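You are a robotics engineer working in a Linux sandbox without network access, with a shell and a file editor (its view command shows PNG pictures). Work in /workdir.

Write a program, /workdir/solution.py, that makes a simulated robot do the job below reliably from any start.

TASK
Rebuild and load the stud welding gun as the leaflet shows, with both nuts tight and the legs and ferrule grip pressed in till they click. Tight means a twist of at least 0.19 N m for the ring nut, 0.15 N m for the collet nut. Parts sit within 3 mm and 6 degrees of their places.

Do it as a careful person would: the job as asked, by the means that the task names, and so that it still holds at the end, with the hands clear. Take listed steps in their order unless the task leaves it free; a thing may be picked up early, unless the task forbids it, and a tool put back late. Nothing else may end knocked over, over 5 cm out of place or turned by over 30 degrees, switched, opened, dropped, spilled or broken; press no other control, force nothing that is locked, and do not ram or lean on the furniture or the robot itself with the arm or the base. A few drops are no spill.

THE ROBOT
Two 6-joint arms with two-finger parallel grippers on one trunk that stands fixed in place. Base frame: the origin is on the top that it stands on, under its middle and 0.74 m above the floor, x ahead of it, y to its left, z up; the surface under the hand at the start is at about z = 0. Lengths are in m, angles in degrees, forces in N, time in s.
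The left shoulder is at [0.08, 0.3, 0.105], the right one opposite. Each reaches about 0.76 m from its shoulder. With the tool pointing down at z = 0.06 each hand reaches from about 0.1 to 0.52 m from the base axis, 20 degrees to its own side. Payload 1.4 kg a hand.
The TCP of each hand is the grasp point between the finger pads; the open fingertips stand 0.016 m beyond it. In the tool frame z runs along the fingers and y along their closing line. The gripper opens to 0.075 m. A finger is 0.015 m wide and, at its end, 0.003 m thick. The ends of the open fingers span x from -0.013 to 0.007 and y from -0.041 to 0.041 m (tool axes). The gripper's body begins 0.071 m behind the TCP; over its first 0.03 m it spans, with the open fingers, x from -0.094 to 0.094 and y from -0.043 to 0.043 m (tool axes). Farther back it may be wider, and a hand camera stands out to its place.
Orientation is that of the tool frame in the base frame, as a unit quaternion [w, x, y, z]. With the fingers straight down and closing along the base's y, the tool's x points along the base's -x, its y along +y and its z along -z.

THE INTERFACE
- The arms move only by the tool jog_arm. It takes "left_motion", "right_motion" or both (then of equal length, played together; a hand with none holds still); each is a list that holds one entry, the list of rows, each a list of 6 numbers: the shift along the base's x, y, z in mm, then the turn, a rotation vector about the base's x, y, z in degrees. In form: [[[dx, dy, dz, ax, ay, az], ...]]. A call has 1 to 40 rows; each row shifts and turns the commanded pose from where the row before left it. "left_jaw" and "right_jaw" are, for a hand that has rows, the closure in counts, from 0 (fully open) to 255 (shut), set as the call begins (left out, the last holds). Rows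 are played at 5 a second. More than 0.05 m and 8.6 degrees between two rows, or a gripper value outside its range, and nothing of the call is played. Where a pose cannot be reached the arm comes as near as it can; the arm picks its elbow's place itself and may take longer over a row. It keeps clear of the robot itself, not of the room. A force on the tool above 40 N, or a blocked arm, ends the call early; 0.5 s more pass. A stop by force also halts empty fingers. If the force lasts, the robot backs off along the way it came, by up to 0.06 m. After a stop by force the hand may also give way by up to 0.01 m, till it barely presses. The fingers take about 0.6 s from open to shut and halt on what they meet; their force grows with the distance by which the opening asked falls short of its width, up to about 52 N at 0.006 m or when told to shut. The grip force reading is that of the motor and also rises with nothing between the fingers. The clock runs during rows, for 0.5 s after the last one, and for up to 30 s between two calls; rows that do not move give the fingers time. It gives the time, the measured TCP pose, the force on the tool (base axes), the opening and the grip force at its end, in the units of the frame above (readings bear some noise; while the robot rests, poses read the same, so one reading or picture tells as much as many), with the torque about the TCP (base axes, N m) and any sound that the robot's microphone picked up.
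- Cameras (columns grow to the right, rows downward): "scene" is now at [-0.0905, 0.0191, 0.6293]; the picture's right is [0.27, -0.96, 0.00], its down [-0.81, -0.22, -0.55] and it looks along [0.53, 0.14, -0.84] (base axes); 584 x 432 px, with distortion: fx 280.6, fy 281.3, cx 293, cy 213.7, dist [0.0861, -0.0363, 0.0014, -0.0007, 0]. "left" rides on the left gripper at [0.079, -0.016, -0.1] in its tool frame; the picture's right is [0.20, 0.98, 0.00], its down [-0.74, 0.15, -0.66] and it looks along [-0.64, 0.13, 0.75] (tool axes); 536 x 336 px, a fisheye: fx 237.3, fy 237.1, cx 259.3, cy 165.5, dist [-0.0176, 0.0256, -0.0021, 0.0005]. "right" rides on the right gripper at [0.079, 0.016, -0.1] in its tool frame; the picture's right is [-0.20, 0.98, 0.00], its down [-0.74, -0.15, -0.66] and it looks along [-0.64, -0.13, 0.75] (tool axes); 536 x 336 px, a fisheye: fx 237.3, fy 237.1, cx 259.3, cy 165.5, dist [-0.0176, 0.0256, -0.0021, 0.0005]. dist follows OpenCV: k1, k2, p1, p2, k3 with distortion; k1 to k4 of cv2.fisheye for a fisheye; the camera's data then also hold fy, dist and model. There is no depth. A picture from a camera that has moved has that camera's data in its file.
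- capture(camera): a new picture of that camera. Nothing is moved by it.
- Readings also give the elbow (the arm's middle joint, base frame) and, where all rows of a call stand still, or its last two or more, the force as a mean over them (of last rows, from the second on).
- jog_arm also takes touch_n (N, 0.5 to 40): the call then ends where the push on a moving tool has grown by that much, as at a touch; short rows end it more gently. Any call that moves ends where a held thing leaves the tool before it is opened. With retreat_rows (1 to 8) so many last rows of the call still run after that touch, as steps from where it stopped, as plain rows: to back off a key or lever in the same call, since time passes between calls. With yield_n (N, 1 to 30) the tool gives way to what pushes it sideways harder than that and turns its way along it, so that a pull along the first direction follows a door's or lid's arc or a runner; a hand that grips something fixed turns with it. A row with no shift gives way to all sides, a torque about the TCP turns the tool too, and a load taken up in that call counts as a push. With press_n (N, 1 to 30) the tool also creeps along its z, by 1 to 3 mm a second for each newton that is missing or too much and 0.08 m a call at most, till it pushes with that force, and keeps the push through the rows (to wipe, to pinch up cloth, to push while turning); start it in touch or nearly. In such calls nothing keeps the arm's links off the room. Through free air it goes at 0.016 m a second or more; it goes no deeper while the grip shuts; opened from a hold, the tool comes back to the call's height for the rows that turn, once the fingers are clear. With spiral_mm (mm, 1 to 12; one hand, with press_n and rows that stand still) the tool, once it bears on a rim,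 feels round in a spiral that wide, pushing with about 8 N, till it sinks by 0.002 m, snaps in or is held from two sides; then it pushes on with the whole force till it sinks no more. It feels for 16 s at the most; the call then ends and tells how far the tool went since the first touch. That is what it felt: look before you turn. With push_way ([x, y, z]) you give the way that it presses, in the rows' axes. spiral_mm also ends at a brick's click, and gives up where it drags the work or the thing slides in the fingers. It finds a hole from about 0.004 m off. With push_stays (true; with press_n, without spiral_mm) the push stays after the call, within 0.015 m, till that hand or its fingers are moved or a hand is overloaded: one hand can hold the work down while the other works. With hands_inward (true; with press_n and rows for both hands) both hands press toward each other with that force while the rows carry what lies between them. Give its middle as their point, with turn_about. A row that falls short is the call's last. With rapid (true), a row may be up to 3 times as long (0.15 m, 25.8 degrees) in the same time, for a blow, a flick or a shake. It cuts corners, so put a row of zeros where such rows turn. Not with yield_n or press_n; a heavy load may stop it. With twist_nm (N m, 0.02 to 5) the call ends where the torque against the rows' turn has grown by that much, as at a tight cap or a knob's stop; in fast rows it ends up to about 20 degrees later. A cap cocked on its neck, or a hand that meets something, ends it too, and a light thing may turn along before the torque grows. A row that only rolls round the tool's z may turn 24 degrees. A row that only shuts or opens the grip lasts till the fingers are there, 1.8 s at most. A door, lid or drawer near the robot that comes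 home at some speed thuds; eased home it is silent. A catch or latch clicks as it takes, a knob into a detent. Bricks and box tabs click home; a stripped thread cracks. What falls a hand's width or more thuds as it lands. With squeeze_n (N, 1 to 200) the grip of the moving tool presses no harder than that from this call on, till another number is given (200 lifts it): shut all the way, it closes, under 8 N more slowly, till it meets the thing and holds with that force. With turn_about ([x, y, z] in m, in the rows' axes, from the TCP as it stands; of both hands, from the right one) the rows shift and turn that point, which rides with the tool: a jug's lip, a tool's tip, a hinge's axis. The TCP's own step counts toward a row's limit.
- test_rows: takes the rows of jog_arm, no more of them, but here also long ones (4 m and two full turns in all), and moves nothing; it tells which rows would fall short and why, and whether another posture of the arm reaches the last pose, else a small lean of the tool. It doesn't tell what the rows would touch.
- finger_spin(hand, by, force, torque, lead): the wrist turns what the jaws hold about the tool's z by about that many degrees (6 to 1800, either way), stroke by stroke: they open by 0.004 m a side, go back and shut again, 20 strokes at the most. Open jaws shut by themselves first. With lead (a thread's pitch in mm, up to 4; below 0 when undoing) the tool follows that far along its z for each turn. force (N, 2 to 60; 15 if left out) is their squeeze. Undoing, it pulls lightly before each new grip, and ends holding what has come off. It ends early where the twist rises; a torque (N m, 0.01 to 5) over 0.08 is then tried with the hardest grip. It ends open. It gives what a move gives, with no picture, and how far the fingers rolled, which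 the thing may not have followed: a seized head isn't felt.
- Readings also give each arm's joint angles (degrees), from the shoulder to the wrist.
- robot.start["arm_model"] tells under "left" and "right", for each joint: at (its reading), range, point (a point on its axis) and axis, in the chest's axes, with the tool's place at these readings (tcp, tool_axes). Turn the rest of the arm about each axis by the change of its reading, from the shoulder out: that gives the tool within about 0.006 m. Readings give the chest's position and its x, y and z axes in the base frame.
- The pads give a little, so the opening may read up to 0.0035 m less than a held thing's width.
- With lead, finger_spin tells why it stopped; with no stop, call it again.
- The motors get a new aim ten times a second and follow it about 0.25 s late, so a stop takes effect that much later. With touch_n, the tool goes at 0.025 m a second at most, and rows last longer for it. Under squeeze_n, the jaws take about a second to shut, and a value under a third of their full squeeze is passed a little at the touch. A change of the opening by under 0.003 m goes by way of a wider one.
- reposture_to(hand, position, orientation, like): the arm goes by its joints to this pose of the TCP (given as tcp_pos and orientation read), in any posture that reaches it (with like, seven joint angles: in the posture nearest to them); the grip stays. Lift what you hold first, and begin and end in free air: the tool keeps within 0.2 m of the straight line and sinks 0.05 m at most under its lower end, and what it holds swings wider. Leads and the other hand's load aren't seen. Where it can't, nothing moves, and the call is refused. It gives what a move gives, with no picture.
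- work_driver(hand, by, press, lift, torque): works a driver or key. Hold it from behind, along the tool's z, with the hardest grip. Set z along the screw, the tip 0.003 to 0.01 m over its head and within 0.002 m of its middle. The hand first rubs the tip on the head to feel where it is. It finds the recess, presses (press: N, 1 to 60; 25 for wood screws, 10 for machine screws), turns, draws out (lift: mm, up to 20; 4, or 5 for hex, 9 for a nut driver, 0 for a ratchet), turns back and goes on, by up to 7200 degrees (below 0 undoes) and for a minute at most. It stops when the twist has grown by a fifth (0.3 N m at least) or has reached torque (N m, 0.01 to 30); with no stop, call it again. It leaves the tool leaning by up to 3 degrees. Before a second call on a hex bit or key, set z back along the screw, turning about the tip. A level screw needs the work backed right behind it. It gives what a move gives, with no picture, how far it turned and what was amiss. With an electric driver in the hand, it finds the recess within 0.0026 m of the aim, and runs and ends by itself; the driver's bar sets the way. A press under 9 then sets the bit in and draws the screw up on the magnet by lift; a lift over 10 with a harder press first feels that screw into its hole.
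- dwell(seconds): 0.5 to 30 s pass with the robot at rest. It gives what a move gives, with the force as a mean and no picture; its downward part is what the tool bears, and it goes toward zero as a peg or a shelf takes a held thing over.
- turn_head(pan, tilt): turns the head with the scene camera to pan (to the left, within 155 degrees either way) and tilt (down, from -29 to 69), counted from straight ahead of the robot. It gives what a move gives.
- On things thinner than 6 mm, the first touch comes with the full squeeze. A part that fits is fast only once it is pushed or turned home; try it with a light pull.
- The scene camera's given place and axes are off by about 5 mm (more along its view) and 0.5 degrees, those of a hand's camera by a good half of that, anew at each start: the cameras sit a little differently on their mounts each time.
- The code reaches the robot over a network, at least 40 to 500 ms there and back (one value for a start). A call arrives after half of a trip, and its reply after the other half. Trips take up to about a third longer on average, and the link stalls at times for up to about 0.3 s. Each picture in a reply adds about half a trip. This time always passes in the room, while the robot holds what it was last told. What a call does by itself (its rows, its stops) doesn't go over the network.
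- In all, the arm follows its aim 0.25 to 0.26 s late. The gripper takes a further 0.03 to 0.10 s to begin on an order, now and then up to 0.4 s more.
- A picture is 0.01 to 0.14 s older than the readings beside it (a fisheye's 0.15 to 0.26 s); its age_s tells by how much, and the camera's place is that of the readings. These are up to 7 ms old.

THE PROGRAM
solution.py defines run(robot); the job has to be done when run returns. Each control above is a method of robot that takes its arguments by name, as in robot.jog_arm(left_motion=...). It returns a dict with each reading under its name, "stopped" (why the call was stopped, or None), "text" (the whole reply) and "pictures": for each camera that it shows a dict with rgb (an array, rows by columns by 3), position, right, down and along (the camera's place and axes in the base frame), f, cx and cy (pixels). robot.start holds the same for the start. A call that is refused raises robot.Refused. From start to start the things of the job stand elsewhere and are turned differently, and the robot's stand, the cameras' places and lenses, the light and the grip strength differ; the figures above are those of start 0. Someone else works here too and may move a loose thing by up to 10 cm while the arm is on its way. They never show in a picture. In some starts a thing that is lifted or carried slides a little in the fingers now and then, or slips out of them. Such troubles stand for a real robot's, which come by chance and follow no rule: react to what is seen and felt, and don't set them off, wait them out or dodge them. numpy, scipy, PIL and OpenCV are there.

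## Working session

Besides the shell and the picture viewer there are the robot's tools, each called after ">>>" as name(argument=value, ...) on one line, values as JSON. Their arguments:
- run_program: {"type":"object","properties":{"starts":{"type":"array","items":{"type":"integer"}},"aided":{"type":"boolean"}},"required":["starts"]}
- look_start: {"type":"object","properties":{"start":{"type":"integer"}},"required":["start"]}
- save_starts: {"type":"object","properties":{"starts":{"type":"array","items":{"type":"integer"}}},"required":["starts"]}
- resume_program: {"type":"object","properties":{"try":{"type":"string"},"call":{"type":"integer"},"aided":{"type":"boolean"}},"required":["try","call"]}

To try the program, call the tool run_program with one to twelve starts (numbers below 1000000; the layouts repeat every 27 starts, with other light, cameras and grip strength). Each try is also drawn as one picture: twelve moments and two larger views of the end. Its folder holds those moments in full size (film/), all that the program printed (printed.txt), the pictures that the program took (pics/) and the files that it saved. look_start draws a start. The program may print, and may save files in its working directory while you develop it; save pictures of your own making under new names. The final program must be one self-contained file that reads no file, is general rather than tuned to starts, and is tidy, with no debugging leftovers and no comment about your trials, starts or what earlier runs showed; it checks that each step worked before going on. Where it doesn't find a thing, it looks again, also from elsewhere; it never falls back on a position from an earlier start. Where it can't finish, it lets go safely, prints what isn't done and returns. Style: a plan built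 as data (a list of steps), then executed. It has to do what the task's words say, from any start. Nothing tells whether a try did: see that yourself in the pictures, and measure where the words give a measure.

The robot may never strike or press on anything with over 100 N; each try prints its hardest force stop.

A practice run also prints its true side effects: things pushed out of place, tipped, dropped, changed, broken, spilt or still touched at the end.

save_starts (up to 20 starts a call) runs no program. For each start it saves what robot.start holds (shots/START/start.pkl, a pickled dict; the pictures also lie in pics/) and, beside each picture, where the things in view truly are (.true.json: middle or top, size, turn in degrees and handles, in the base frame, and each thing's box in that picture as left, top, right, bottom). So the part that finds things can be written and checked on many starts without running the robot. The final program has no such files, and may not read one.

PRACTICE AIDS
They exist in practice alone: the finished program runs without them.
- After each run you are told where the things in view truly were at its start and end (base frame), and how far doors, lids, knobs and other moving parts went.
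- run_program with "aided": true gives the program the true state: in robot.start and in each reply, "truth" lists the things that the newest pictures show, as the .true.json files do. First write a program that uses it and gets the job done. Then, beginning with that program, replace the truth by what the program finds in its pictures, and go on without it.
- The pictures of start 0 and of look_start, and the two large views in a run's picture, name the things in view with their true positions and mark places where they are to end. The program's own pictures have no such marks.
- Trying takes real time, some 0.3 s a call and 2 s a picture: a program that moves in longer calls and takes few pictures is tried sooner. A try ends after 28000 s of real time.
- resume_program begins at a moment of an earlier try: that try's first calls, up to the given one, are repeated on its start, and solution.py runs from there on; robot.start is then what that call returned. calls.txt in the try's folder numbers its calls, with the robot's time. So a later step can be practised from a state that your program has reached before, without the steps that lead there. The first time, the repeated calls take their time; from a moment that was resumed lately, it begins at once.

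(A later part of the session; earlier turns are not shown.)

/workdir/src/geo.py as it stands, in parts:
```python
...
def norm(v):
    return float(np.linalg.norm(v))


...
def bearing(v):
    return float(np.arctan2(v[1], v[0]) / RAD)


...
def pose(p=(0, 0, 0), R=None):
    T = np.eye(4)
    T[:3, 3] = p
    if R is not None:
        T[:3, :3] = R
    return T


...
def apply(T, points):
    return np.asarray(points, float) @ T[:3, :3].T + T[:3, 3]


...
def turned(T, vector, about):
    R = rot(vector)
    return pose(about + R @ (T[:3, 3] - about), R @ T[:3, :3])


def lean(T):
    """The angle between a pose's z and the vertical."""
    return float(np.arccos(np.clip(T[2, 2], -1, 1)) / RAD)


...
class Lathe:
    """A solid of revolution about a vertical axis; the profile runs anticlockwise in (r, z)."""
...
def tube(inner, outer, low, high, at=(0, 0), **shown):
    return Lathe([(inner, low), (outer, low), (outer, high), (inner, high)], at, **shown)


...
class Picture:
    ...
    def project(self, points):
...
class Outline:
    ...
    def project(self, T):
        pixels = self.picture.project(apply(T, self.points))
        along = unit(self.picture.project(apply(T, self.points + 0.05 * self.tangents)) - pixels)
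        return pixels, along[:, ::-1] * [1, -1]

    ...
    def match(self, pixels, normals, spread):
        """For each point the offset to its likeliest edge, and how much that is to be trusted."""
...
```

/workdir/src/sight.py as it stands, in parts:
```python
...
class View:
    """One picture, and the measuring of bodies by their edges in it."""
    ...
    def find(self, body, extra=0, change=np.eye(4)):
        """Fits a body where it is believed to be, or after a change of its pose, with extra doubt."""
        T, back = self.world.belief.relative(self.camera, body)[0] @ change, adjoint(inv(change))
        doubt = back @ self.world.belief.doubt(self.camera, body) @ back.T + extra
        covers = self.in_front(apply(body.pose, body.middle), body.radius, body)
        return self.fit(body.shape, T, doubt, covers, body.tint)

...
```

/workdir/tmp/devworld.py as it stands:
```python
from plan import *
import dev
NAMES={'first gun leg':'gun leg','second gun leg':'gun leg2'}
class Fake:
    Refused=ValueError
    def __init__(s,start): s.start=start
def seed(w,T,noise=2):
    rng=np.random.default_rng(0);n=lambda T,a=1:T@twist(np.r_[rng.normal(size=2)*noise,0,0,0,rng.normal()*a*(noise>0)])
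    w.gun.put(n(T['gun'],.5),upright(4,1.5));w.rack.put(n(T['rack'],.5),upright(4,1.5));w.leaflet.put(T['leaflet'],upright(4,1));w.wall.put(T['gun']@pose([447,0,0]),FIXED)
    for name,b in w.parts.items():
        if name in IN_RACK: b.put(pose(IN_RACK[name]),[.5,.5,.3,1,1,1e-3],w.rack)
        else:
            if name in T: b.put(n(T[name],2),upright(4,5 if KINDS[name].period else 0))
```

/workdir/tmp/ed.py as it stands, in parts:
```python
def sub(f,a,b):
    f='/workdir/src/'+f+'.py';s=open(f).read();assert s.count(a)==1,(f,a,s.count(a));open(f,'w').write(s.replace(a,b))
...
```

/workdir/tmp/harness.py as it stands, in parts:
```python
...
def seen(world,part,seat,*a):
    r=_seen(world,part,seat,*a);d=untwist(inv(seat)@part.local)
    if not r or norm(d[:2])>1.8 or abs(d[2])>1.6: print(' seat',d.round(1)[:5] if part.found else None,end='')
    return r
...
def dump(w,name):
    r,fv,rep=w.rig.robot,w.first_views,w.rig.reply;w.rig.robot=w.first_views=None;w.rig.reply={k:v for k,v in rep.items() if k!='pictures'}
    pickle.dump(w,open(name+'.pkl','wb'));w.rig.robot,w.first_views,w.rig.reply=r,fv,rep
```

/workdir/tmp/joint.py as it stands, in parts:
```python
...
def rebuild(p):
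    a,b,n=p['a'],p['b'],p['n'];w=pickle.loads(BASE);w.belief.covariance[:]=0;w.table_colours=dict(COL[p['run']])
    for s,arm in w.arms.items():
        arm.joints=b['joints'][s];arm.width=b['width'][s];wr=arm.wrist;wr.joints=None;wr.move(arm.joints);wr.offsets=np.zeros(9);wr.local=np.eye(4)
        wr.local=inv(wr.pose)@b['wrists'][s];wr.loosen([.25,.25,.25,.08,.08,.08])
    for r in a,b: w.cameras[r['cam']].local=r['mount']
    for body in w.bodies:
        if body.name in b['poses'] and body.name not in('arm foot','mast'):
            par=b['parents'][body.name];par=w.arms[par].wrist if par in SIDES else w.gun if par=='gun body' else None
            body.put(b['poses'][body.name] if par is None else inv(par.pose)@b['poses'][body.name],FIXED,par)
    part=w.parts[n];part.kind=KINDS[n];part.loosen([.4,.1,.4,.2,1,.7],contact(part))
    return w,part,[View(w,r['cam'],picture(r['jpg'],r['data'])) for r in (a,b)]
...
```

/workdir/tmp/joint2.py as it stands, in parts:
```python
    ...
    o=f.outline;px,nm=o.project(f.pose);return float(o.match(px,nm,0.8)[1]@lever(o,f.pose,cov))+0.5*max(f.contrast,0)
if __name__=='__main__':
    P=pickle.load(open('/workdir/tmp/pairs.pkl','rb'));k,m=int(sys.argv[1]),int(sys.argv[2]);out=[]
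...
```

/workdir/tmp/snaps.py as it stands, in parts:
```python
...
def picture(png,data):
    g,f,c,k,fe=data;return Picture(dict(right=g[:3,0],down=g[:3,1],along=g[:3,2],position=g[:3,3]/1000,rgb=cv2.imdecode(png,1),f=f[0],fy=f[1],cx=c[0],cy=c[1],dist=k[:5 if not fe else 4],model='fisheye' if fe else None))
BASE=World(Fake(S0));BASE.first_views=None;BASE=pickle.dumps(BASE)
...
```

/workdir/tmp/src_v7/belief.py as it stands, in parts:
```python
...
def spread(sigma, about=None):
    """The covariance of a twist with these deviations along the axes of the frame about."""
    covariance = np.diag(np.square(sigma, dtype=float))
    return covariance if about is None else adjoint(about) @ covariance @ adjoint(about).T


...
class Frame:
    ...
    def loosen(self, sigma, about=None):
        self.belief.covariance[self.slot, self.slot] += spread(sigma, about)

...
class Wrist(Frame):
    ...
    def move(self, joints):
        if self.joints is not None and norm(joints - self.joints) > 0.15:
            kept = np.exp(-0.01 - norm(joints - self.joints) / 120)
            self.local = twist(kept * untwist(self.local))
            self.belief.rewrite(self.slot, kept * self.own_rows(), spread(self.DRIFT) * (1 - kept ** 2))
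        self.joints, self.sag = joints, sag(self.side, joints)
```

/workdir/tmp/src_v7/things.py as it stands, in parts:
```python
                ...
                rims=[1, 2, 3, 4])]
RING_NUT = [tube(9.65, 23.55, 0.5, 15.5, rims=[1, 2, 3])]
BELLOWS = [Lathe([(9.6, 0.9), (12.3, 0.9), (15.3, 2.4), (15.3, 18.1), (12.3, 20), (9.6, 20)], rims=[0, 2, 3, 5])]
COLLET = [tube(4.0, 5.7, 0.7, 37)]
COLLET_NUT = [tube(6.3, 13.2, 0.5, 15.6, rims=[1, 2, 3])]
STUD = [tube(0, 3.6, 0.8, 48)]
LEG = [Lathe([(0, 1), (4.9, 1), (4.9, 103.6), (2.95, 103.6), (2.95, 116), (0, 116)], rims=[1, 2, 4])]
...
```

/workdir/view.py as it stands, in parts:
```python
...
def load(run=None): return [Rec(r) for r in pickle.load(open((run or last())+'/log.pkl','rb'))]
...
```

View /workdir/tmp/a.png

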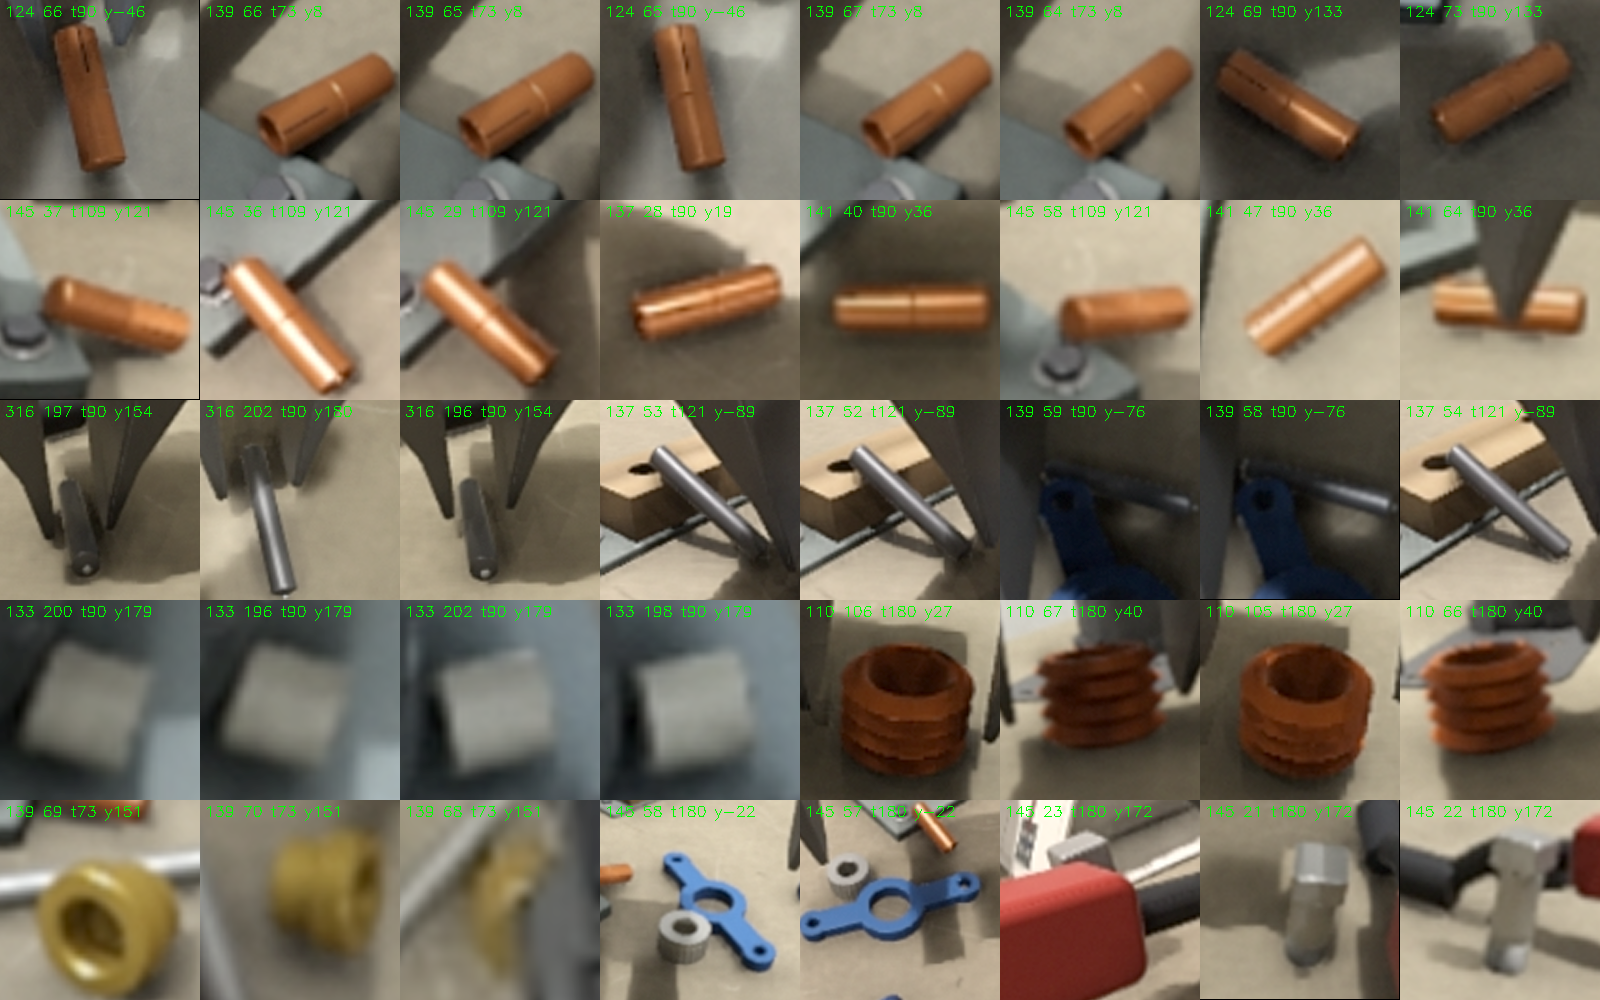

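```bash
cd /workdir && sed -n 210,476p src/geo.py
```

```text
def tube(inner, outer, low, high, at=(0, 0), **shown):
    return Lathe([(inner, low), (outer, low), (outer, high), (inner, high)], at, **shown)


def edge_points(shape, eye, spacing, counts=None):
    """Points on the edges of a shape (a list of solids) seen from eye, their tangents and curves."""
    curves = [c for solid in shape for c in solid.curves(eye)]
    if counts is None:
        counts = [0 if kind == "none" else
                  int(max(6, 2 * np.pi * b / spacing) if kind == "ring" else norm(b - a) / spacing)
                  for kind, a, b in curves]
    points, tangents = [], []
    for (kind, a, b), n in zip(curves, counts):
        t = (np.arange(n) + 0.5) / max(n, 1)
        if kind == "ring":
            c, s = np.cos(2 * np.pi * t), np.sin(2 * np.pi * t)
            points.append(a + b * np.stack([c, s, 0 * t], 1))
            tangents.append(np.stack([-s, c, 0 * t], 1))
        else:
            points.append(a + (b - a) * t[:, None])
            tangents.append(np.tile(unit(b - a), (n, 1)))
    return np.concatenate(points), np.concatenate(tangents), np.repeat(np.arange(len(counts)), counts)


def hidden(points, bodies):
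    """Which points (camera frame) lie behind one of the bodies, given as (shape, pose in camera)."""
    mask = np.zeros(len(points), bool)
    for shape, T in bodies:
        back = inv(T)
        local = apply(back, points)
        for solid in shape:
            left = np.flatnonzero(~mask)
            mask[left] = solid.hides(local[left], back[:3, 3])
    return mask


# ---------------------------------------------------------------- pictures

@dataclass(frozen=True)
class Tint:
    """A colour against the table's, in logarithms: the range of its brightness, its red and its blue over
    green, and how much these two scatter."""
    brightness: tuple
    hue: tuple
    scatter: tuple

    def likeness(self, tints):
        light, hue = tints[..., 0], tints[..., 1:]
        if norm(self.hue) > 0.3:
            hue = hue * np.minimum(1, 1.1 * norm(self.hue) / (np.hypot(hue[..., :1], hue[..., 1:]) + 1e-6))
        off = (hue - np.float32(self.hue)) / np.float32(self.scatter)
        beyond = (light - light.clip(*self.brightness)) / 0.08
        return np.exp(-0.5 * (off[..., 0] ** 2 + off[..., 1] ** 2 + beyond ** 2))


BENCH = Tint((-1.2, 0.04), (0.005, -0.02), (0.02, 0.035))
PRINT = "fine dark strokes"


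class Picture:
    def __init__(self, data):
        u, _, v = np.linalg.svd(np.array([data["right"], data["down"], data["along"]], float).T)
        self.given = pose(np.array(data["position"]) * 1000, u @ v)
        self.rgb = np.ascontiguousarray(data["rgb"])
        self.f = np.array([data["f"], data.get("fy", data["f"])], float)
        self.c = np.array([data["cx"], data["cy"]], float)
        self.k = np.array([*data.get("dist", ()), 0, 0, 0, 0, 0], float)
        self.fisheye = data.get("model") == "fisheye"
        self.size = np.array(self.rgb.shape[1::-1])
        root = np.sqrt(self.rgb.astype(np.float32) + 12) * 20
        mix = np.array([[0.3, 0.5, 0.2], [1.1, -1.1, 0], [0.5, 0.5, -1.0]], np.float32)
        self.tones = cv2.GaussianBlur(root @ mix.T, (0, 0), 0.55)
        self.fields, self.tints = {}, None

    def calibrate(self, pixels, before=None):
        """Relates all colours to that of the lit table, which most of these pixels show; returns that colour."""
        logs = np.log(cv2.GaussianBlur(self.rgb.astype(np.float32), (0, 0), 0.5) + 8)
        tints = logs @ np.array([[1 / 3, 1, 0], [1 / 3, -1, -1], [1 / 3, 0, 1]], np.float32)
        table = before
        if len(pixels):
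            found = self.sample(pixels[:, None], tints)[:, 0]
            usual = np.median(found, 0) if before is None else before
            found = found[np.abs(found - usual)[:, 1:].max(1) < 0.04]
            if len(found) > 40 or before is None:
                table = np.median(found[found[:, 0] >= np.median(found[:, 0])], 0)
        self.tints = tints - table.astype(np.float32)
        sheen = cv2.medianBlur((self.tints[::3, ::3, 0] * 400).clip(0, 255).astype(np.uint8), 21)
        self.tints[..., 0] -= cv2.resize(sheen, self.rgb.shape[1::-1]) / np.float32(400)
        return table

    def evidence(self, tint, blur=0):
        """For each pixel how likely it shows this tint (from 0 to 1), smeared by blur pixels."""
        if (tint, blur) not in self.fields:
            if blur:
                found = cv2.GaussianBlur(self.evidence(tint), (0, 0), blur)
            elif tint is PRINT:
                light = np.ascontiguousarray(self.tints[..., 0])
                strokes = cv2.morphologyEx(light, cv2.MORPH_BLACKHAT, np.ones((7, 7))) * (1 - self.evidence(BENCH))
                found = np.minimum(cv2.GaussianBlur((strokes - 0.04).clip(0, 0.3), (0, 0), 3) * 25, 1)
            else:
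                like = tint.likeness(self.tints)
                found = like / (like + 0.06 + (0 if tint is BENCH else self.evidence(BENCH)))
            self.fields[tint, blur] = found
        return self.fields[tint, blur]

    def field(self, blur):
        """The direction of the edges at each pixel (as a doubled angle), smeared by blur pixels."""
        if blur not in self.fields:
            gx = cv2.Sobel(self.tones, cv2.CV_32F, 1, 0) / 8
            gy = cv2.Sobel(self.tones, cv2.CV_32F, 0, 1) / 8
            xx, xy, yy = (gx * gx).sum(2), (gx * gy).sum(2), (gy * gy).sum(2)
            power = xx + yy
            around = cv2.GaussianBlur(power, (0, 0), 1.5)
            field = np.dstack([xx - yy, 2 * xy]) / (0.3 * power + 1.4 * around + 12)[..., None]
            self.fields[blur] = cv2.GaussianBlur(field, (0, 0), blur) * np.hypot(1, blur) if blur else field
        return self.fields[blur]

    def project(self, points):
        X, k = np.asarray(points, float), self.k
        if self.fisheye:
            r = np.hypot(X[..., 0], X[..., 1]) + 1e-9
            t = np.arctan2(r, X[..., 2]).clip(0, 1.6)
            s = t * t
            m = X[..., :2] * (t * (1 + s * (k[0] + s * (k[1] + s * (k[2] + s * k[3])))) / r)[..., None]
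        else:
            x, y = (np.moveaxis(X[..., :2], -1, 0) / np.maximum(X[..., 2], 1e-3)).clip(-1.6, 1.6)
            s = x * x + y * y
            g = 1 + s * (k[0] + s * (k[1] + s * k[4]))
            m = np.stack([x * g + 2 * k[2] * x * y + k[3] * (s + 2 * x * x),
                          y * g + k[2] * (s + 2 * y * y) + 2 * k[3] * x * y], -1)
        return m * self.f + self.c

    def ray(self, pixels):
        aim = (np.asarray(pixels, float) - self.c) / self.f
        m = aim.copy()
        for _ in range(12):
            r = np.linalg.norm(m, axis=-1, keepdims=True) + 1e-9
            d = np.concatenate([m * np.sin(r) / r, np.cos(r)] if self.fisheye else [m, np.ones_like(r)], -1)
            m = m + aim - (self.project(d) - self.c) / self.f
        return unit(d)

    def shows(self, pixels, border=4):
        inside = ((pixels >= border) & (pixels <= self.size - 1 - border)).all(-1)
        if self.fisheye:
            inside &= np.linalg.norm(pixels - self.c, axis=-1) < 258 - border
        return inside

    def sample(self, pixels, image=None):
        image = self.tones if image is None else image
        grid = np.asarray(pixels, np.float32).reshape(len(pixels), -1, 2)
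        values = cv2.remap(image, grid, None, cv2.INTER_LINEAR, borderMode=cv2.BORDER_REPLICATE)
        return values.reshape(pixels.shape[:-1] + image.shape[2:])

    def edges_across(self, pixels, normals, reach):
        """Offsets along each normal and the strength of the edge peaks found there (0 where none)."""
        steps = np.arange(-reach - 1.5, reach + 1.6, 0.5)
        along = normals[:, ::-1] * [1, -1]
        line = pixels[:, None] + normals[:, None] * steps[:, None]
        tones = sum(self.sample(line + along[:, None] * s) for s in (-1.0, 0.0, 1.0)) / 3
        slope = np.linalg.norm(tones[:, 2:] - tones[:, :-2], axis=2)
        a, b, c = slope[:, :-2], slope[:, 1:-1], slope[:, 2:]
        offsets = steps[2:-2] + 0.25 * ((c - a) / np.maximum(2 * b - a - c, 1e-6)).clip(-1, 1)
        return offsets, np.where((b > a) & (b >= c), b, 0)


EDGE_BIAS = 0.3


class Outline:
    """The edge points of one shape that a picture shows, given its pose T in the camera.

    With the shape's tint, its silhouette also counts as a border of that tint."""

    def __init__(self, picture, shape, T, bodies=(), tint=None):
        self.picture, self.tint = picture, tint
        eye = inv(T)[:3, 3]
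        points, tangents, curve = edge_points(shape, eye, 2 * norm(eye) / picture.f[0])
        X, along = apply(T, points), tangents @ T[:3, :3].T
        facing = (np.abs((unit(X) * along).sum(1)) < 0.95) & ~hidden(X, [(shape, T)])
        keep = facing & (X[:, 2] > 10) & picture.shows(picture.project(X))
        keep[keep] = ~hidden(X[keep], bodies)
        self.share = keep.sum() / max(facing.sum(), 1)
        self.points, self.tangents, self.curve = points[keep], tangents[keep], curve[keep]
        self.outward = np.zeros(len(self))
        if tint is not None:
            aside = unit(np.cross(along, X))[keep] * max(1.0, norm(eye) / picture.f[0])
            ahead, behind = (hidden(3 * (X[keep] + sign * aside), [(shape, T)]) for sign in (1, -1))
            self.outward = behind * 1.0 - ahead

    def __len__(self):
        return len(self.points)

    def project(self, T):
        pixels = self.picture.project(apply(T, self.points))
        along = unit(self.picture.project(apply(T, self.points + 0.05 * self.tangents)) - pixels)
        return pixels, along[:, ::-1] * [1, -1]

    def jacobian(self, T, pixels, normals):
        """How far each point moves across its edge for a twist of the shape in its own frame."""
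        X = apply(T, self.points)
        g = np.stack([((self.picture.project(X + 0.01 * T[:3, i]) - pixels) * normals).sum(1) * 100
                      for i in range(3)], 1)
        return np.hstack([g, np.cross(self.points, g) * RAD])

    def match(self, pixels, normals, spread):
        """For each point the offset to its likeliest edge, and how much that is to be trusted."""
        offsets, strength = self.picture.edges_across(pixels, normals, float(np.ceil(2.5 * spread)))
        clear = strength ** 2 / (strength ** 2 + 6.0 ** 2)
        likely = clear * strength ** 0.3 * np.exp(-0.5 * (offsets / spread) ** 2)
        rows, best = np.arange(len(pixels)), likely.argmax(1)
        found = offsets[rows, best]
        trust = clear[rows, best] * np.exp(-0.5 * (found / spread) ** 2)
        return found, trust * likely[rows, best] / (likely.sum(1) + 1e-9)

    def equations(self, T, blur):
        """Six equations of unit noise for the twist that lays the outline on the edges, and the mean trust."""
        pixels, normals = self.project(T)
        offsets, trust = self.match(pixels, normals, blur)
        rows = np.column_stack([self.jacobian(T, pixels, normals), offsets])
        weight = trust / (0.75 * blur) ** 2
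        member = (self.curve == np.unique(self.curve)[:, None]) * weight
        shared = member @ rows
        normal = rows.T @ (rows * weight[:, None]) - shared.T @ (shared / (member.sum(1) + EDGE_BIAS ** -2)[:, None])
        power, axes = np.linalg.eigh(normal[:6, :6])
        root = np.sqrt(power.clip(1e-9))
        return (axes * root).T, axes.T @ normal[:6, 6] / root, float(trust.mean())

    def leverage(self, T, covariance):
        """Weights for the points that let the few at a long shape's ends count as much as the many at its sides."""
        J = self.jacobian(T, *self.project(T))
        left = covariance @ np.linalg.inv(np.eye(6) + J.T @ J @ covariance / 4)
        weights = np.einsum("ni,ij,nj->n", J, left, J)
        weights = np.minimum(weights, 6 * weights.mean())
        return 0.7 * weights / weights.sum() + 0.3 / len(self)

    def score(self, T, twists, blur, weights, most=160):
        """How well the picture's edges agree with the outline after each of the twists."""
        pick = slice(None, None, max(1, len(self) // most))
        pixels, normals = (v[pick] for v in self.project(T))
        moved = pixels[:, None] + np.einsum("nij,kj->nki", self.flow(T)[pick], twists, optimize=True)
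        field = self.picture.sample(moved, self.picture.field(blur))
        doubled = np.stack([normals[:, 0] ** 2 - normals[:, 1] ** 2, 2 * normals.prod(1)]) * weights[pick]
        score = np.einsum("nki,in->k", field, doubled.astype(np.float32), optimize=True) / weights[pick].sum()
        return score + self.border(moved, normals, self.outward[pick], blur)

    def border(self, pixels, normals, outward, blur):
        """For pixels (n, k, 2), by how much the tint falls off across the silhouette."""
        rim = outward != 0
        if not rim.any():
            return np.zeros(pixels.shape[1])
        step = (normals * outward[:, None])[rim, None] * (1.2 + 0.6 * blur)
        evidence = self.picture.evidence(self.tint, blur)
        inner, outer = (self.picture.sample(pixels[rim] + sign * step, evidence) for sign in (-1, 1))
        return (inner - outer).mean(0)

    def contrast(self, T):
        pixels, normals = self.project(T)
        return float(self.border(pixels[:, None], normals, self.outward, 0)[0])

    def flow(self, T):
        """How each point moves in the picture for a twist of the shape."""
        X = apply(T, self.points)
        g = np.stack([self.picture.project(X + 0.01 * T[:3, i]) - self.picture.project(X)
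                      for i in range(3)], 2) * 100
        return np.concatenate([g, np.cross(self.points[:, None], g) * RAD], 2)
```

```bash
cd /workdir && ls; ls runs | head -12; ls runs/002*/ runs/003*/ | head -40; cat src/head.txt; cat tmp/snaps.py | head -40
```

```text
__pycache__
ba.py
build.py
cam.py
dev.py
kin.py
lib0.py
lib1.py
models.py
pics
py
runs
shots
solution.py
src
start0
tmp
view.py
028_start1
028_start12
028_start16
028_start21
028_start25
028_start3
028_start6
028_start9
029_start1
029_start16
029_start20
029_start21
"""Rebuilds and loads the stud welding gun in the order of its leaflet.

The job is the list PLAN at the end of this file. All things are found by their colours and measured by
their edges; one filter keeps the true places of the hands, cameras and parts.
"""
from dev import *
from devworld import *
Ls=pickle.load(open('/workdir/tmp/layouts.pkl','rb'));S0=start(0)
def picture(png,data):
    g,f,c,k,fe=data;return Picture(dict(right=g[:3,0],down=g[:3,1],along=g[:3,2],position=g[:3,3]/1000,rgb=cv2.imdecode(png,1),f=f[0],fy=f[1],cx=c[0],cy=c[1],dist=k[:5 if not fe else 4],model='fisheye' if fe else None))
BASE=World(Fake(S0));BASE.first_views=None;BASE=pickle.dumps(BASE)
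def replay(snap,fresh=False,colours=None):
    c,st,png,data=snap;belief,cams,bodies,arms=pickle.loads(st);w=pickle.loads(BASE);p=picture(png,data);w.table_colours={} if colours is None else colours
    if fresh:
        w.head.local=p.given
        for k,(wr,q,wd) in arms.items(): a=w.arms[k];a.joints=a.wrist.joints=q;a.width=wd
    else:
        w.belief,w.cameras,w.bodies=belief,cams,bodies;w.gun,w.rack,w.leaflet,w.wall=bodies[:4];w.fixtures=bodies[:7];w.parts={b.name:b for b in bodies[7:]};w.head=cams['scene'].parent
        for k,(wr,q,wd) in arms.items(): a=w.arms[k];a.wrist=wr;a.joints=q;a.width=wd
    for b in w.parts.values(): b.kind=KINDS[b.name]
    return w,View(w,c,p)
def runs(pre='033'): return [(int(d.split('start')[1]),pickle.load(open(d+'/snaps.pkl','rb'))) for d in sorted(glob.glob('/workdir/runs/%s*'%pre))]
def err(b,T): d=untwist(inv(T)@b.pose);return '%s(%.0f,%.0f,%.1f)'%('' if b.found else 'NO',d[0],d[1],d[5])ls: cannot access 'runs/002*/': No such file or directory
ls: cannot access 'runs/003*/': No such file or directory
```

```bash
cd /workdir && cat > tmp/leaf.py <<'EOF'
# rectify the leaflet from the closest logged views
from snaps import *
import glob
best=[]
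for d in sorted(glob.glob('/workdir/runs/04[89]*/log.pkl')):
    L=pickle.load(open(d,'rb'))
    for i,r in enumerate(L):
        if r['cam']=='scene' or 'leaflet' not in r.get('poses',{}) or i%2: continue
        T=inv(r['camT'])@r['poses']['leaflet'];best.append((d,i,T,r))
u,v=np.meshgrid(np.linspace(-215,215,1290),np.linspace(1,0,900));P=np.dstack([u,-95+150*v,4+260.7*v])
g=P[::60,::60].reshape(-1,3);S=[]
for d,i,T,r in best:
    X=apply(T,g);S.append((np.linalg.norm(X,axis=1).mean()+300*(X[:,2]/np.linalg.norm(X,axis=1)<.72).mean(),d,i,T,r))
S.sort(key=lambda s:s[0]);ims=[]
for s,d,i,T,r in S[:40:4]:
    p=picture(r['jpg'],r['data']);px=p.project(apply(T,P.reshape(-1,3))).reshape(P.shape[:2]+(2,)).astype(np.float32)
    ims.append(cv2.remap(p.rgb,px,None,cv2.INTER_CUBIC));print(round(s),d,i)
cv2.imwrite('/workdir/tmp/a.png',cv2.resize(np.vstack([np.hstack(ims[:2]),np.hstack(ims[2:4])]),None,fx=.62,fy=.62,interpolation=cv2.INTER_AREA)[...,::-1])
EOF
./py tmp/leaf.py; ls pics start0 start0/pics
```

```text
356 /workdir/runs/049_start345/log.pkl 26
432 /workdir/runs/048_start331/log.pkl 8
440 /workdir/runs/048_start331/log.pkl 16
450 /workdir/runs/049_start347/log.pkl 16
462 /workdir/runs/048_start337/log.pkl 16
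467 /workdir/runs/048_start341/log.pkl 48
476 /workdir/runs/049_start344/log.pkl 66
477 /workdir/runs/049_start344/log.pkl 80
479 /workdir/runs/049_start344/log.pkl 76
483 /workdir/runs/048_start330/log.pkl 12
pics:

start0:
pics

start0/pics:
000_left.json
000_left.png
000_right.json
000_right.png
000_scene.json
000_scene.png
```

View /workdir/tmp/a.png

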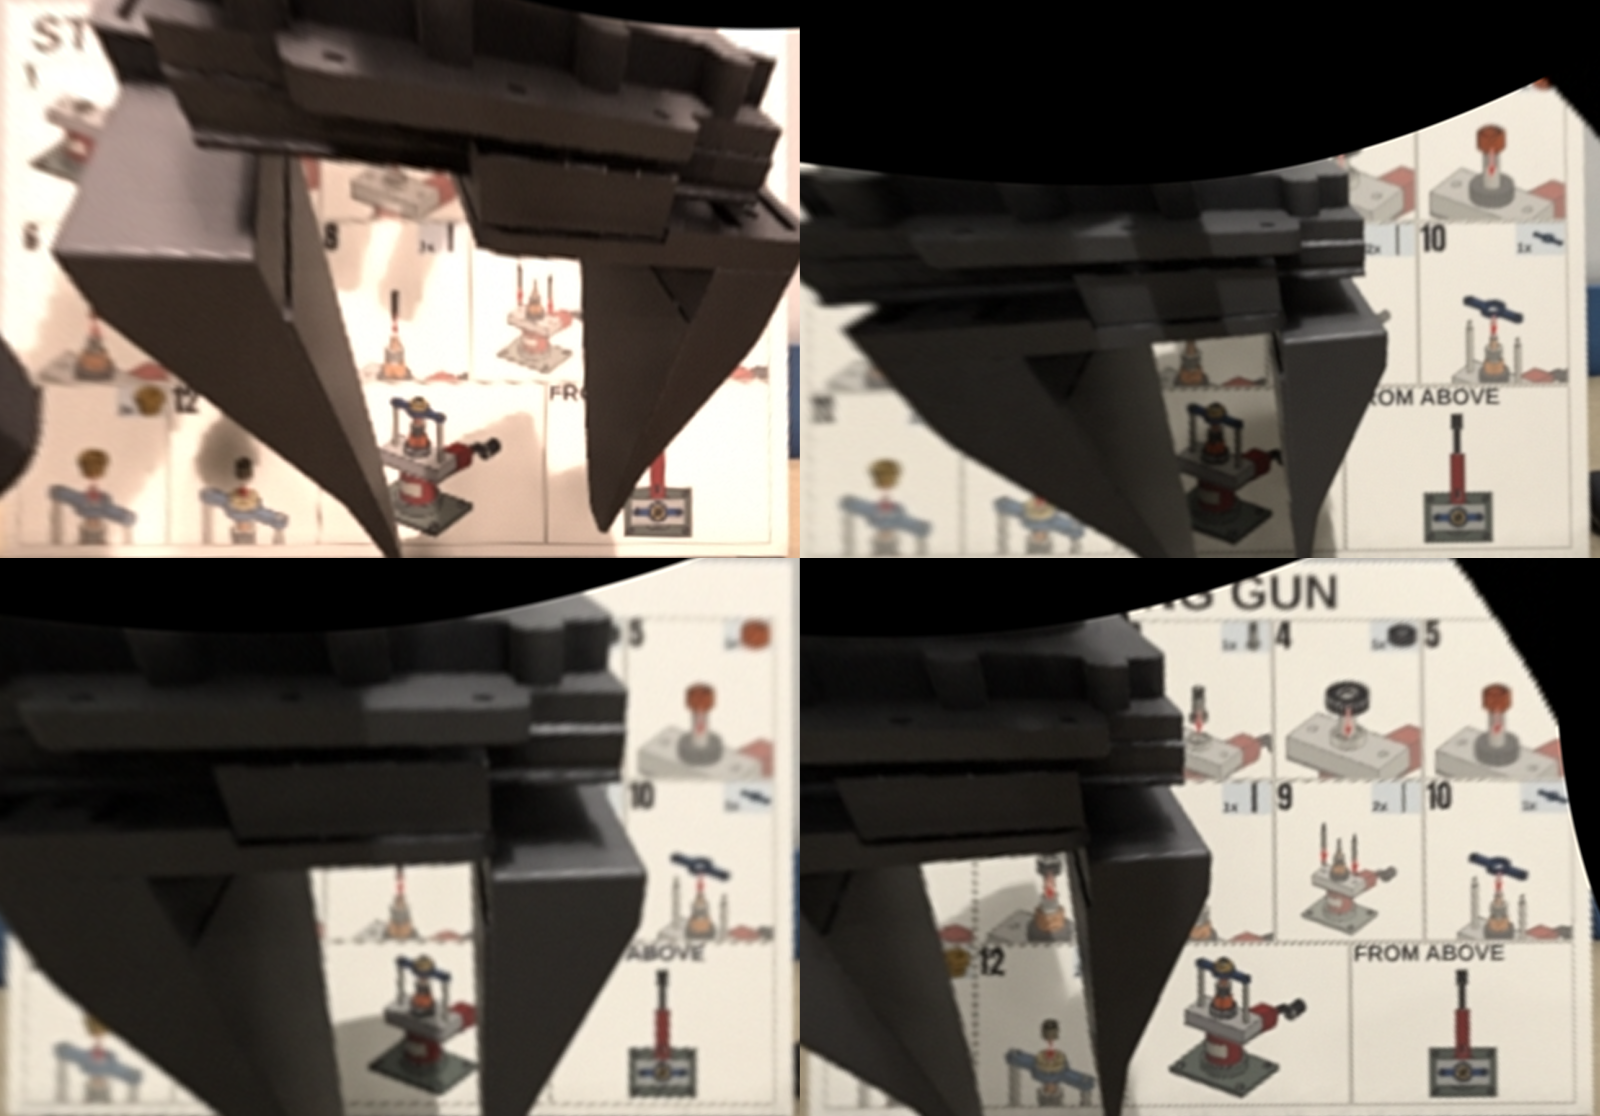

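```bash
cd /workdir && cat > tmp/e1.py <<'EOF'
from ed import *
sub('things','''RING_NUT = [tube(9.65, 23.55, 0.5, 15.5, rims=[1, 2, 3])]''','''RING_NUT = [cap(9.65, 19.2, 23.55, 15.5)]''')
sub('things','''COLLET = [tube(4.0, 5.7, 0.7, 37)]
COLLET_NUT = [tube(6.3, 13.2, 0.5, 15.6, rims=[1, 2, 3])]
STUD = [tube(0, 3.6, 0.8, 48)]''','''COLLET = [tube(4.0, 5.7, 0.7, 37, rims=[1, 2, 3])]
COLLET_NUT = [cap(6.3, 9.7, 13.2, 15.6)]
STUD = [Lathe([(0, 0.8), (3.6, 0.8), (3.6, 48), (1, 48), (1, 50), (0, 50)], rims=[1, 2, 4])]''')
sub('geo','''def edge_points(''','''def cap(hole, bore, outer, high):
    """A nut that is wide inside but for a lip at its top."""
    return Lathe([(bore, 0.5), (outer, 0.5), (outer, high), (hole, high), (hole, high - 4), (bore, high - 4)],
                 rims=[0, 1, 2, 3])


def edge_points(''')
EOF
cp -r src tmp/src_v8; ./py tmp/e1.py; grep -n "def reframe" -A10 src/belief.py; grep -n "^def spread" -A8 src/*.py
cat > tmp/endset.py <<'EOF'
# collects views of loose parts (fallen ones, and some upright ones) for the test of ends
from snaps import *
import glob
out=[];rng=np.random.default_rng(0)
for d in sorted(glob.glob('/workdir/runs/0*/log.pkl')):
    try: L=pickle.load(open(d,'rb'))
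    except Exception: continue
    run=d.split('/')[-2]
    for i,r in enumerate(L):
        if not r.get('truth') or 'mount' not in r or 'jpg' not in r or r['cam']=='scene' or 'parents' not in r: continue
        for n,T in r['poses'].items():
            if n not in KINDS or r['parents'][n] is not None: continue
            c=apply(T,(0,0,KINDS[n].height/2));t=[t for t in r['truth'] if t['name'] in n and norm(np.array(t['centre'])*1000-c)<9]
            if not t or norm(c-r['camT'][:3,3])>420: continue
            if t[0]['tilt']>45 or (run[:3] in('048','049') and rng.random()<.12): out.append(dict(run=run,i=i,n=n,t=t[0],r={k:r[k] for k in r if k not in('fits','truth')}))
pickle.dump(out,open('/workdir/tmp/endset.pkl','wb'))
import collections
print(collections.Counter((o['n'],o['t']['tilt']>45) for o in out))
EOF
./py tmp/endset.py; ./py -c "
import pickle;C=pickle.load(open('/workdir/tmp/colours.pkl','rb'));print(len(C),list(C.items())[-1])"
```

```text
98:    def reframe(self, T):
99-        """Takes in that it lies at T in its own former frame."""
100-        self.local = self.local @ T
101-        self.belief.rewrite(self.slot, adjoint(inv(T)) @ self.own_rows(), 0)
102-
103-    def loosen(self, sigma, about=None):
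104-        self.belief.covariance[self.slot, self.slot] += spread(sigma, about)
105-
106-    def tie(self, other, T, sigma, about=None):
107-        """Takes in that this frame lies at T in the other, within sigma along the axes of about."""
108-        weights = np.diag(1 / np.array(sigma, float)) @ adjoint(np.eye(4) if about is None else inv(about))
src/belief.py:12:def spread(sigma, about=None):
src/belief.py-13-    """The covariance of a twist with these deviations along the axes of the frame about."""
src/belief.py-14-    covariance = np.diag(np.square(sigma, dtype=float))
src/belief.py-15-    return covariance if about is None else adjoint(about) @ covariance @ adjoint(about).T
src/belief.py-16-
src/belief.py-17-
src/belief.py-18-class Belief:
src/belief.py-19-    """The joint uncertainty of all frames: hands, cameras, fixtures and parts."""
src/belief.py-20-
Counter({('ferrule grip', False): 269, ('foot plate', False): 260, ('ceramic ferrule', False): 241, ('collet nut', False): 135, ('stud collet', False): 116, ('dust bellows', False): 76, ('ring nut', False): 51, ('gun piston', True): 38, ('gun piston', False): 38, ('collet nut', True): 33, ('stud collet', True): 21, ('plunge spring', False): 17, ('dust bellows', True): 10, ('first gun leg', True): 5, ('second gun leg', True): 3})
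47 ('037_start133', {'left': array([ 5.2482114 ,  0.03590931, -0.12072989], dtype=float32), 'right': array([ 5.3993406 ,  0.00881958, -0.07680831], dtype=float32)})
```

```bash
cd /workdir && cat > tmp/q.py <<'EOF'
from snaps import *
E=pickle.load(open('/workdir/tmp/endset.pkl','rb'));seen=set()
for o in E:
    if 45<o['t']['tilt']<135:
        T=o['r']['poses'][o['n']];k=(o['run'],o['n'],round(o['t']['yaw']/5),round(bearing(T[:3,2])/90))
        if k not in seen: seen.add(k);print(o['run'],o['n'],o['i'],o['t']['tilt'],o['t']['yaw'],round(bearing(T[:3,2])))
F=pickle.load(open('/workdir/tmp/fallen.pkl','rb'))
for run in '036_start135','047_start316':
    o=[o for o in F if o['run']==run and o['n']=='long weld stud' and o['t']['centre'][2]<.03];print(list(o[0]['r']),[(q['i'],q['t']['yaw'],round(bearing(q['r']['poses']['long weld stud'][:3,2])) if 'long weld stud' in q['r']['poses'] else None) for q in o][::3])
EOF
./py tmp/q.py
```

```text
037_start110 first gun leg 222 90 117.0 -153
037_start110 second gun leg 250 90 133.0 39
037_start124 stud collet 62 90 -46.0 45
037_start124 stud collet 72 90 133.0 44
037_start124 stud collet 80 90 133.0 -136
037_start147 gun piston 22 91 -169.0 10
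037_start149 gun piston 22 91 156.0 157
037_start151 gun piston 25 92 30.0 -60
040_start205 first gun leg 156 90 22.0 110
043_start255 collet nut 169 90 88.0 180
043_start255 collet nut 171 90 88.0 -3
047_start312 gun piston 29 92 151.0 -118
047_start312 gun piston 39 92 151.0 73
047_start323 second gun leg 154 90 -110.0 160
049_start343 collet nut 82 90 3.0 90
049_start343 collet nut 83 90 3.0 -89
049_start343 collet nut 143 90 137.0 47
['jpg', 'data', 'cam', 'tag', 'call', 't', 'truth', 'joints', 'width', 'camT', 'mount', 'poses', 'wrists', 'parents'] [(40, 125.0, None), (43, 125.0, None), (46, 125.0, None), (49, 125.0, None), (52, 125.0, None), (55, 125.0, None), (58, 125.0, None), (61, 125.0, None), (64, 125.0, None), (68, 125.0, None)]
['jpg', 'data', 'cam', 'tag', 'call', 't', 'truth', 'joints', 'width', 'camT', 'mount', 'poses', 'wrists', 'parents'] [(168, 154.0, -8), (171, 154.0, -8), (174, 154.0, None), (177, 154.0, None), (180, 154.0, None), (183, 154.0, None), (186, 154.0, None), (189, 154.0, None), (192, 154.0, None), (195, 154.0, 63), (200, 180.0, 90), (203, 180.0, 90)]
```

```bash
cd /workdir && cat > tmp/ends.py <<'EOF'
from snaps import *
COL=pickle.load(open('/workdir/tmp/colours.pkl','rb'));C0=COL['037_start133']
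def rebuild(o):
    b=o['r'];w=pickle.loads(BASE);w.belief.covariance[:]=0;w.table_colours=dict(COL.get(o['run'],{}))
    for s,arm in w.arms.items():
        arm.joints=b['joints'][s];arm.width=b['width'][s];wr=arm.wrist;wr.joints=None;wr.move(arm.joints);wr.offsets=np.zeros(9);wr.local=np.eye(4)
        wr.local=inv(wr.pose)@b['wrists'][s];wr.loosen([.25,.25,.25,.08,.08,.08])
    w.cameras[b['cam']].local=b['mount']
    for body in w.bodies:
        if body.name in KINDS: body.kind=KINDS[body.name];body.shape=body.kind.shape
        if body.name in b['poses'] and body.name not in('arm foot','mast'):
            par=b['parents'][body.name];par=w.arms[par].wrist if par in SIDES else w.gun if par=='gun body' else None
            body.put(b['poses'][body.name] if par is None else inv(par.pose)@b['poses'][body.name],FIXED,par)
    return w,w.parts[o['n']],View(w,b['cam'],picture(b['jpg'],b['data']))
def own_points(fit,rival,near=1.3):
    pixels,normals=fit.outline.project(fit.pose);others,across=rival.outline.project(rival.pose)
    d=pixels[:,None]-others
    shared=(np.linalg.norm(d,axis=2)<2.2)&(np.abs((d*across).sum(2))<near)&(np.abs(normals@across.T)>.7)
    own=~shared.any(1)
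    return fit.outline.match(pixels,normals,0.8)[1][own],pixels[own]
def both(view,part):
    part.loosen([.5,.5,.5,.5,.5,0],pose(part.middle));a=view.find(part)
    if a is None: return
    b=view.find(part,spread([0.5,0.5,1.5,0,0,0]),inv(part.pose)@view.camera.pose@a.pose@turned(np.eye(4),(180,0,0),part.middle))
    if b is None: return
    return a,b
if __name__=='__main__':
    E=pickle.load(open('/workdir/tmp/endset.pkl','rb'));out=[];cnt={}
    for o in E:
        k=(o['n'],o['t']['tilt']>45);cnt[k]=cnt.get(k,0)+1
        if cnt[k]>45 or 'spring' in o['n']: continue
        try: w,part,view=rebuild(o)
        except TypeError: continue
        r=both(view,part)
        if r is None: continue
        a,b=r;out.append(dict(run=o['run'],i=o['i'],n=o['n'],t=o['t'],a=own_points(a,b)[0],b=own_points(b,a)[0],ma=a.merit,mb=b.merit,ta=a.trust,tb=b.trust,share=a.outline.share,scale=norm(a.pose[:3,3])/view.picture.f[0],lean=lean(part.pose),bear=bearing(part.pose[:3,2])))
    pickle.dump(out,open('/workdir/tmp/ends.pkl','wb'))
EOF
time ./py tmp/ends.py; cat > tmp/q.py <<'EOF'
import pickle,numpy as np,sys
R=pickle.load(open('/workdir/tmp/ends.pkl','rb'));B=float(sys.argv[1])
ev=lambda r:(r['a']-B).sum()-(r['b']-B).sum()
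for n in dict.fromkeys(r['n'] for r in R):
    S=[r for r in R if r['n']==n and r['t']['tilt']<45 and r['share']>.6]
    if S: e=np.array([ev(r) for r in S]);print(n,len(S),'upright ev pct',np.percentile(e,[0,10,50,90]).round(1),'dm',np.percentile([r['ma']-r['mb'] for r in S],[0,10,50]).round(2),'trust a %.2f b %.2f'%(np.concatenate([r['a'] for r in S]).mean(),np.concatenate([r['b'] for r in S]).mean()))
last=None
for r in R:
    if r['t']['tilt']>45 and r['share']>.6:
        k=(r['run'],r['n'],r['t']['tilt'],round(r['lean']/90),round(r['bear']/30) if 45<r['lean']<135 else 0)
        if k!=last: print('\n',*k,end=': ');last=k
        print('%.1f'%ev(r),end=' ')
EOF
./py tmp/q.py 0.45
```

```text
dust bellows 16 upright ev pct [0. 0. 0. 0.] dm [-0.02 -0.    0.01] trust a nan b nan
stud collet 14 upright ev pct [-0.6 -0.2  0.   0.7] dm [-0.17 -0.1  -0.05] trust a 0.59 b 0.66
gun piston 21 upright ev pct [ 7.9 12.4 40.6 62.9] dm [0.1  0.19 0.3 ] trust a 0.58 b 0.15
collet nut 15 upright ev pct [ 0.   4.1  8.6 25.9] dm [-0.01  0.16  0.21] trust a 0.76 b 0.06
ring nut 23 upright ev pct [11.3 14.8 28.8 49.1] dm [0.13 0.16 0.25] trust a 0.64 b 0.05
foot plate 12 upright ev pct [-0.8 -0.6  0.   0.5] dm [-0.01  0.03  0.05] trust a 0.60 b 0.20
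ferrule grip 19 upright ev pct [ 4.2  4.8 10.1 38.1] dm [0.15 0.23 0.32] trust a 0.74 b 0.19
ceramic ferrule 7 upright ev pct [0. 0. 0. 0.] dm [-0.02 -0.01 -0.  ] trust a nan b nan

 037_start110 dust bellows 180 0 0: 0.0 0.0 0.0 0.0 -1.0 0.0 0.0 0.0 0.0 0.0 
 037_start110 first gun leg 90 1 -5: 0.6 11.3 13.2 19.9 
 037_start110 second gun leg 90 1 1: 1.1 2.4 
 037_start124 stud collet 90 1 1: -0.5 0.0 0.0 0.0 0.0 0.4 -0.2 0.0 0.0 0.4 0.0 
 037_start124 stud collet 90 1 -5: 0.0 0.0 0.0 0.0 0.0 0.0 
 037_start147 gun piston 91 1 0: 9.5 11.9 14.1 13.1 
 037_start149 gun piston 91 1 5: 3.9 30.1 
 037_start151 gun piston 92 1 -2: 12.8 20.0 11.4 9.8 8.7 
 040_start205 first gun leg 90 1 4: 6.5 
 043_start255 collet nut 180 0 0: -4.0 -14.1 -3.8 -13.4 -6.8 -15.4 -16.2 -15.5 -26.4 -28.9 
 043_start255 collet nut 90 1 6: -2.0 
 043_start255 collet nut 90 1 0: 3.7 10.3 15.1 
 047_start312 gun piston 92 1 -4: 15.1 10.0 
 047_start312 gun piston 92 1 2: -4.6 -2.8 
 047_start312 gun piston 92 1 -4: 36.4 31.9 -3.6 
 047_start323 second gun leg 90 1 5: 6.7 
 049_start343 collet nut 90 1 -3: -8.3 -14.4 -16.6 
 049_start343 collet nut 90 1 3: 8.7 16.1 
 049_start343 collet nut 90 1 -3: -16.8 -13.6 -19.9 
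 049_start343 collet nut 90 1 2: 0.0 0.0 0.0 
 049_start343 collet nut 180 0 0: -18.8 -7.6 -10.9 -7.9 -19.7 
real	0m47.965s
user	0m48.053s
sys	0m0.895s
/workdir/tmp/q.py:6: RuntimeWarning: Mean of empty slice.
  if S: e=np.array([ev(r) for r in S]);print(n,len(S),'upright ev pct',np.percentile(e,[0,10,50,90]).round(1),'dm',np.percentile([r['ma']-r['mb'] for r in S],[0,10,50]).round(2),'trust a %.2f b %.2f'%(np.concatenate([r['a'] for r in S]).mean(),np.concatenate([r['b'] for r in S]).mean()))
numpy/_core/_methods.py:144: RuntimeWarning: invalid value encountered in scalar divide
  ret = ret.dtype.type(ret / rcount)
```

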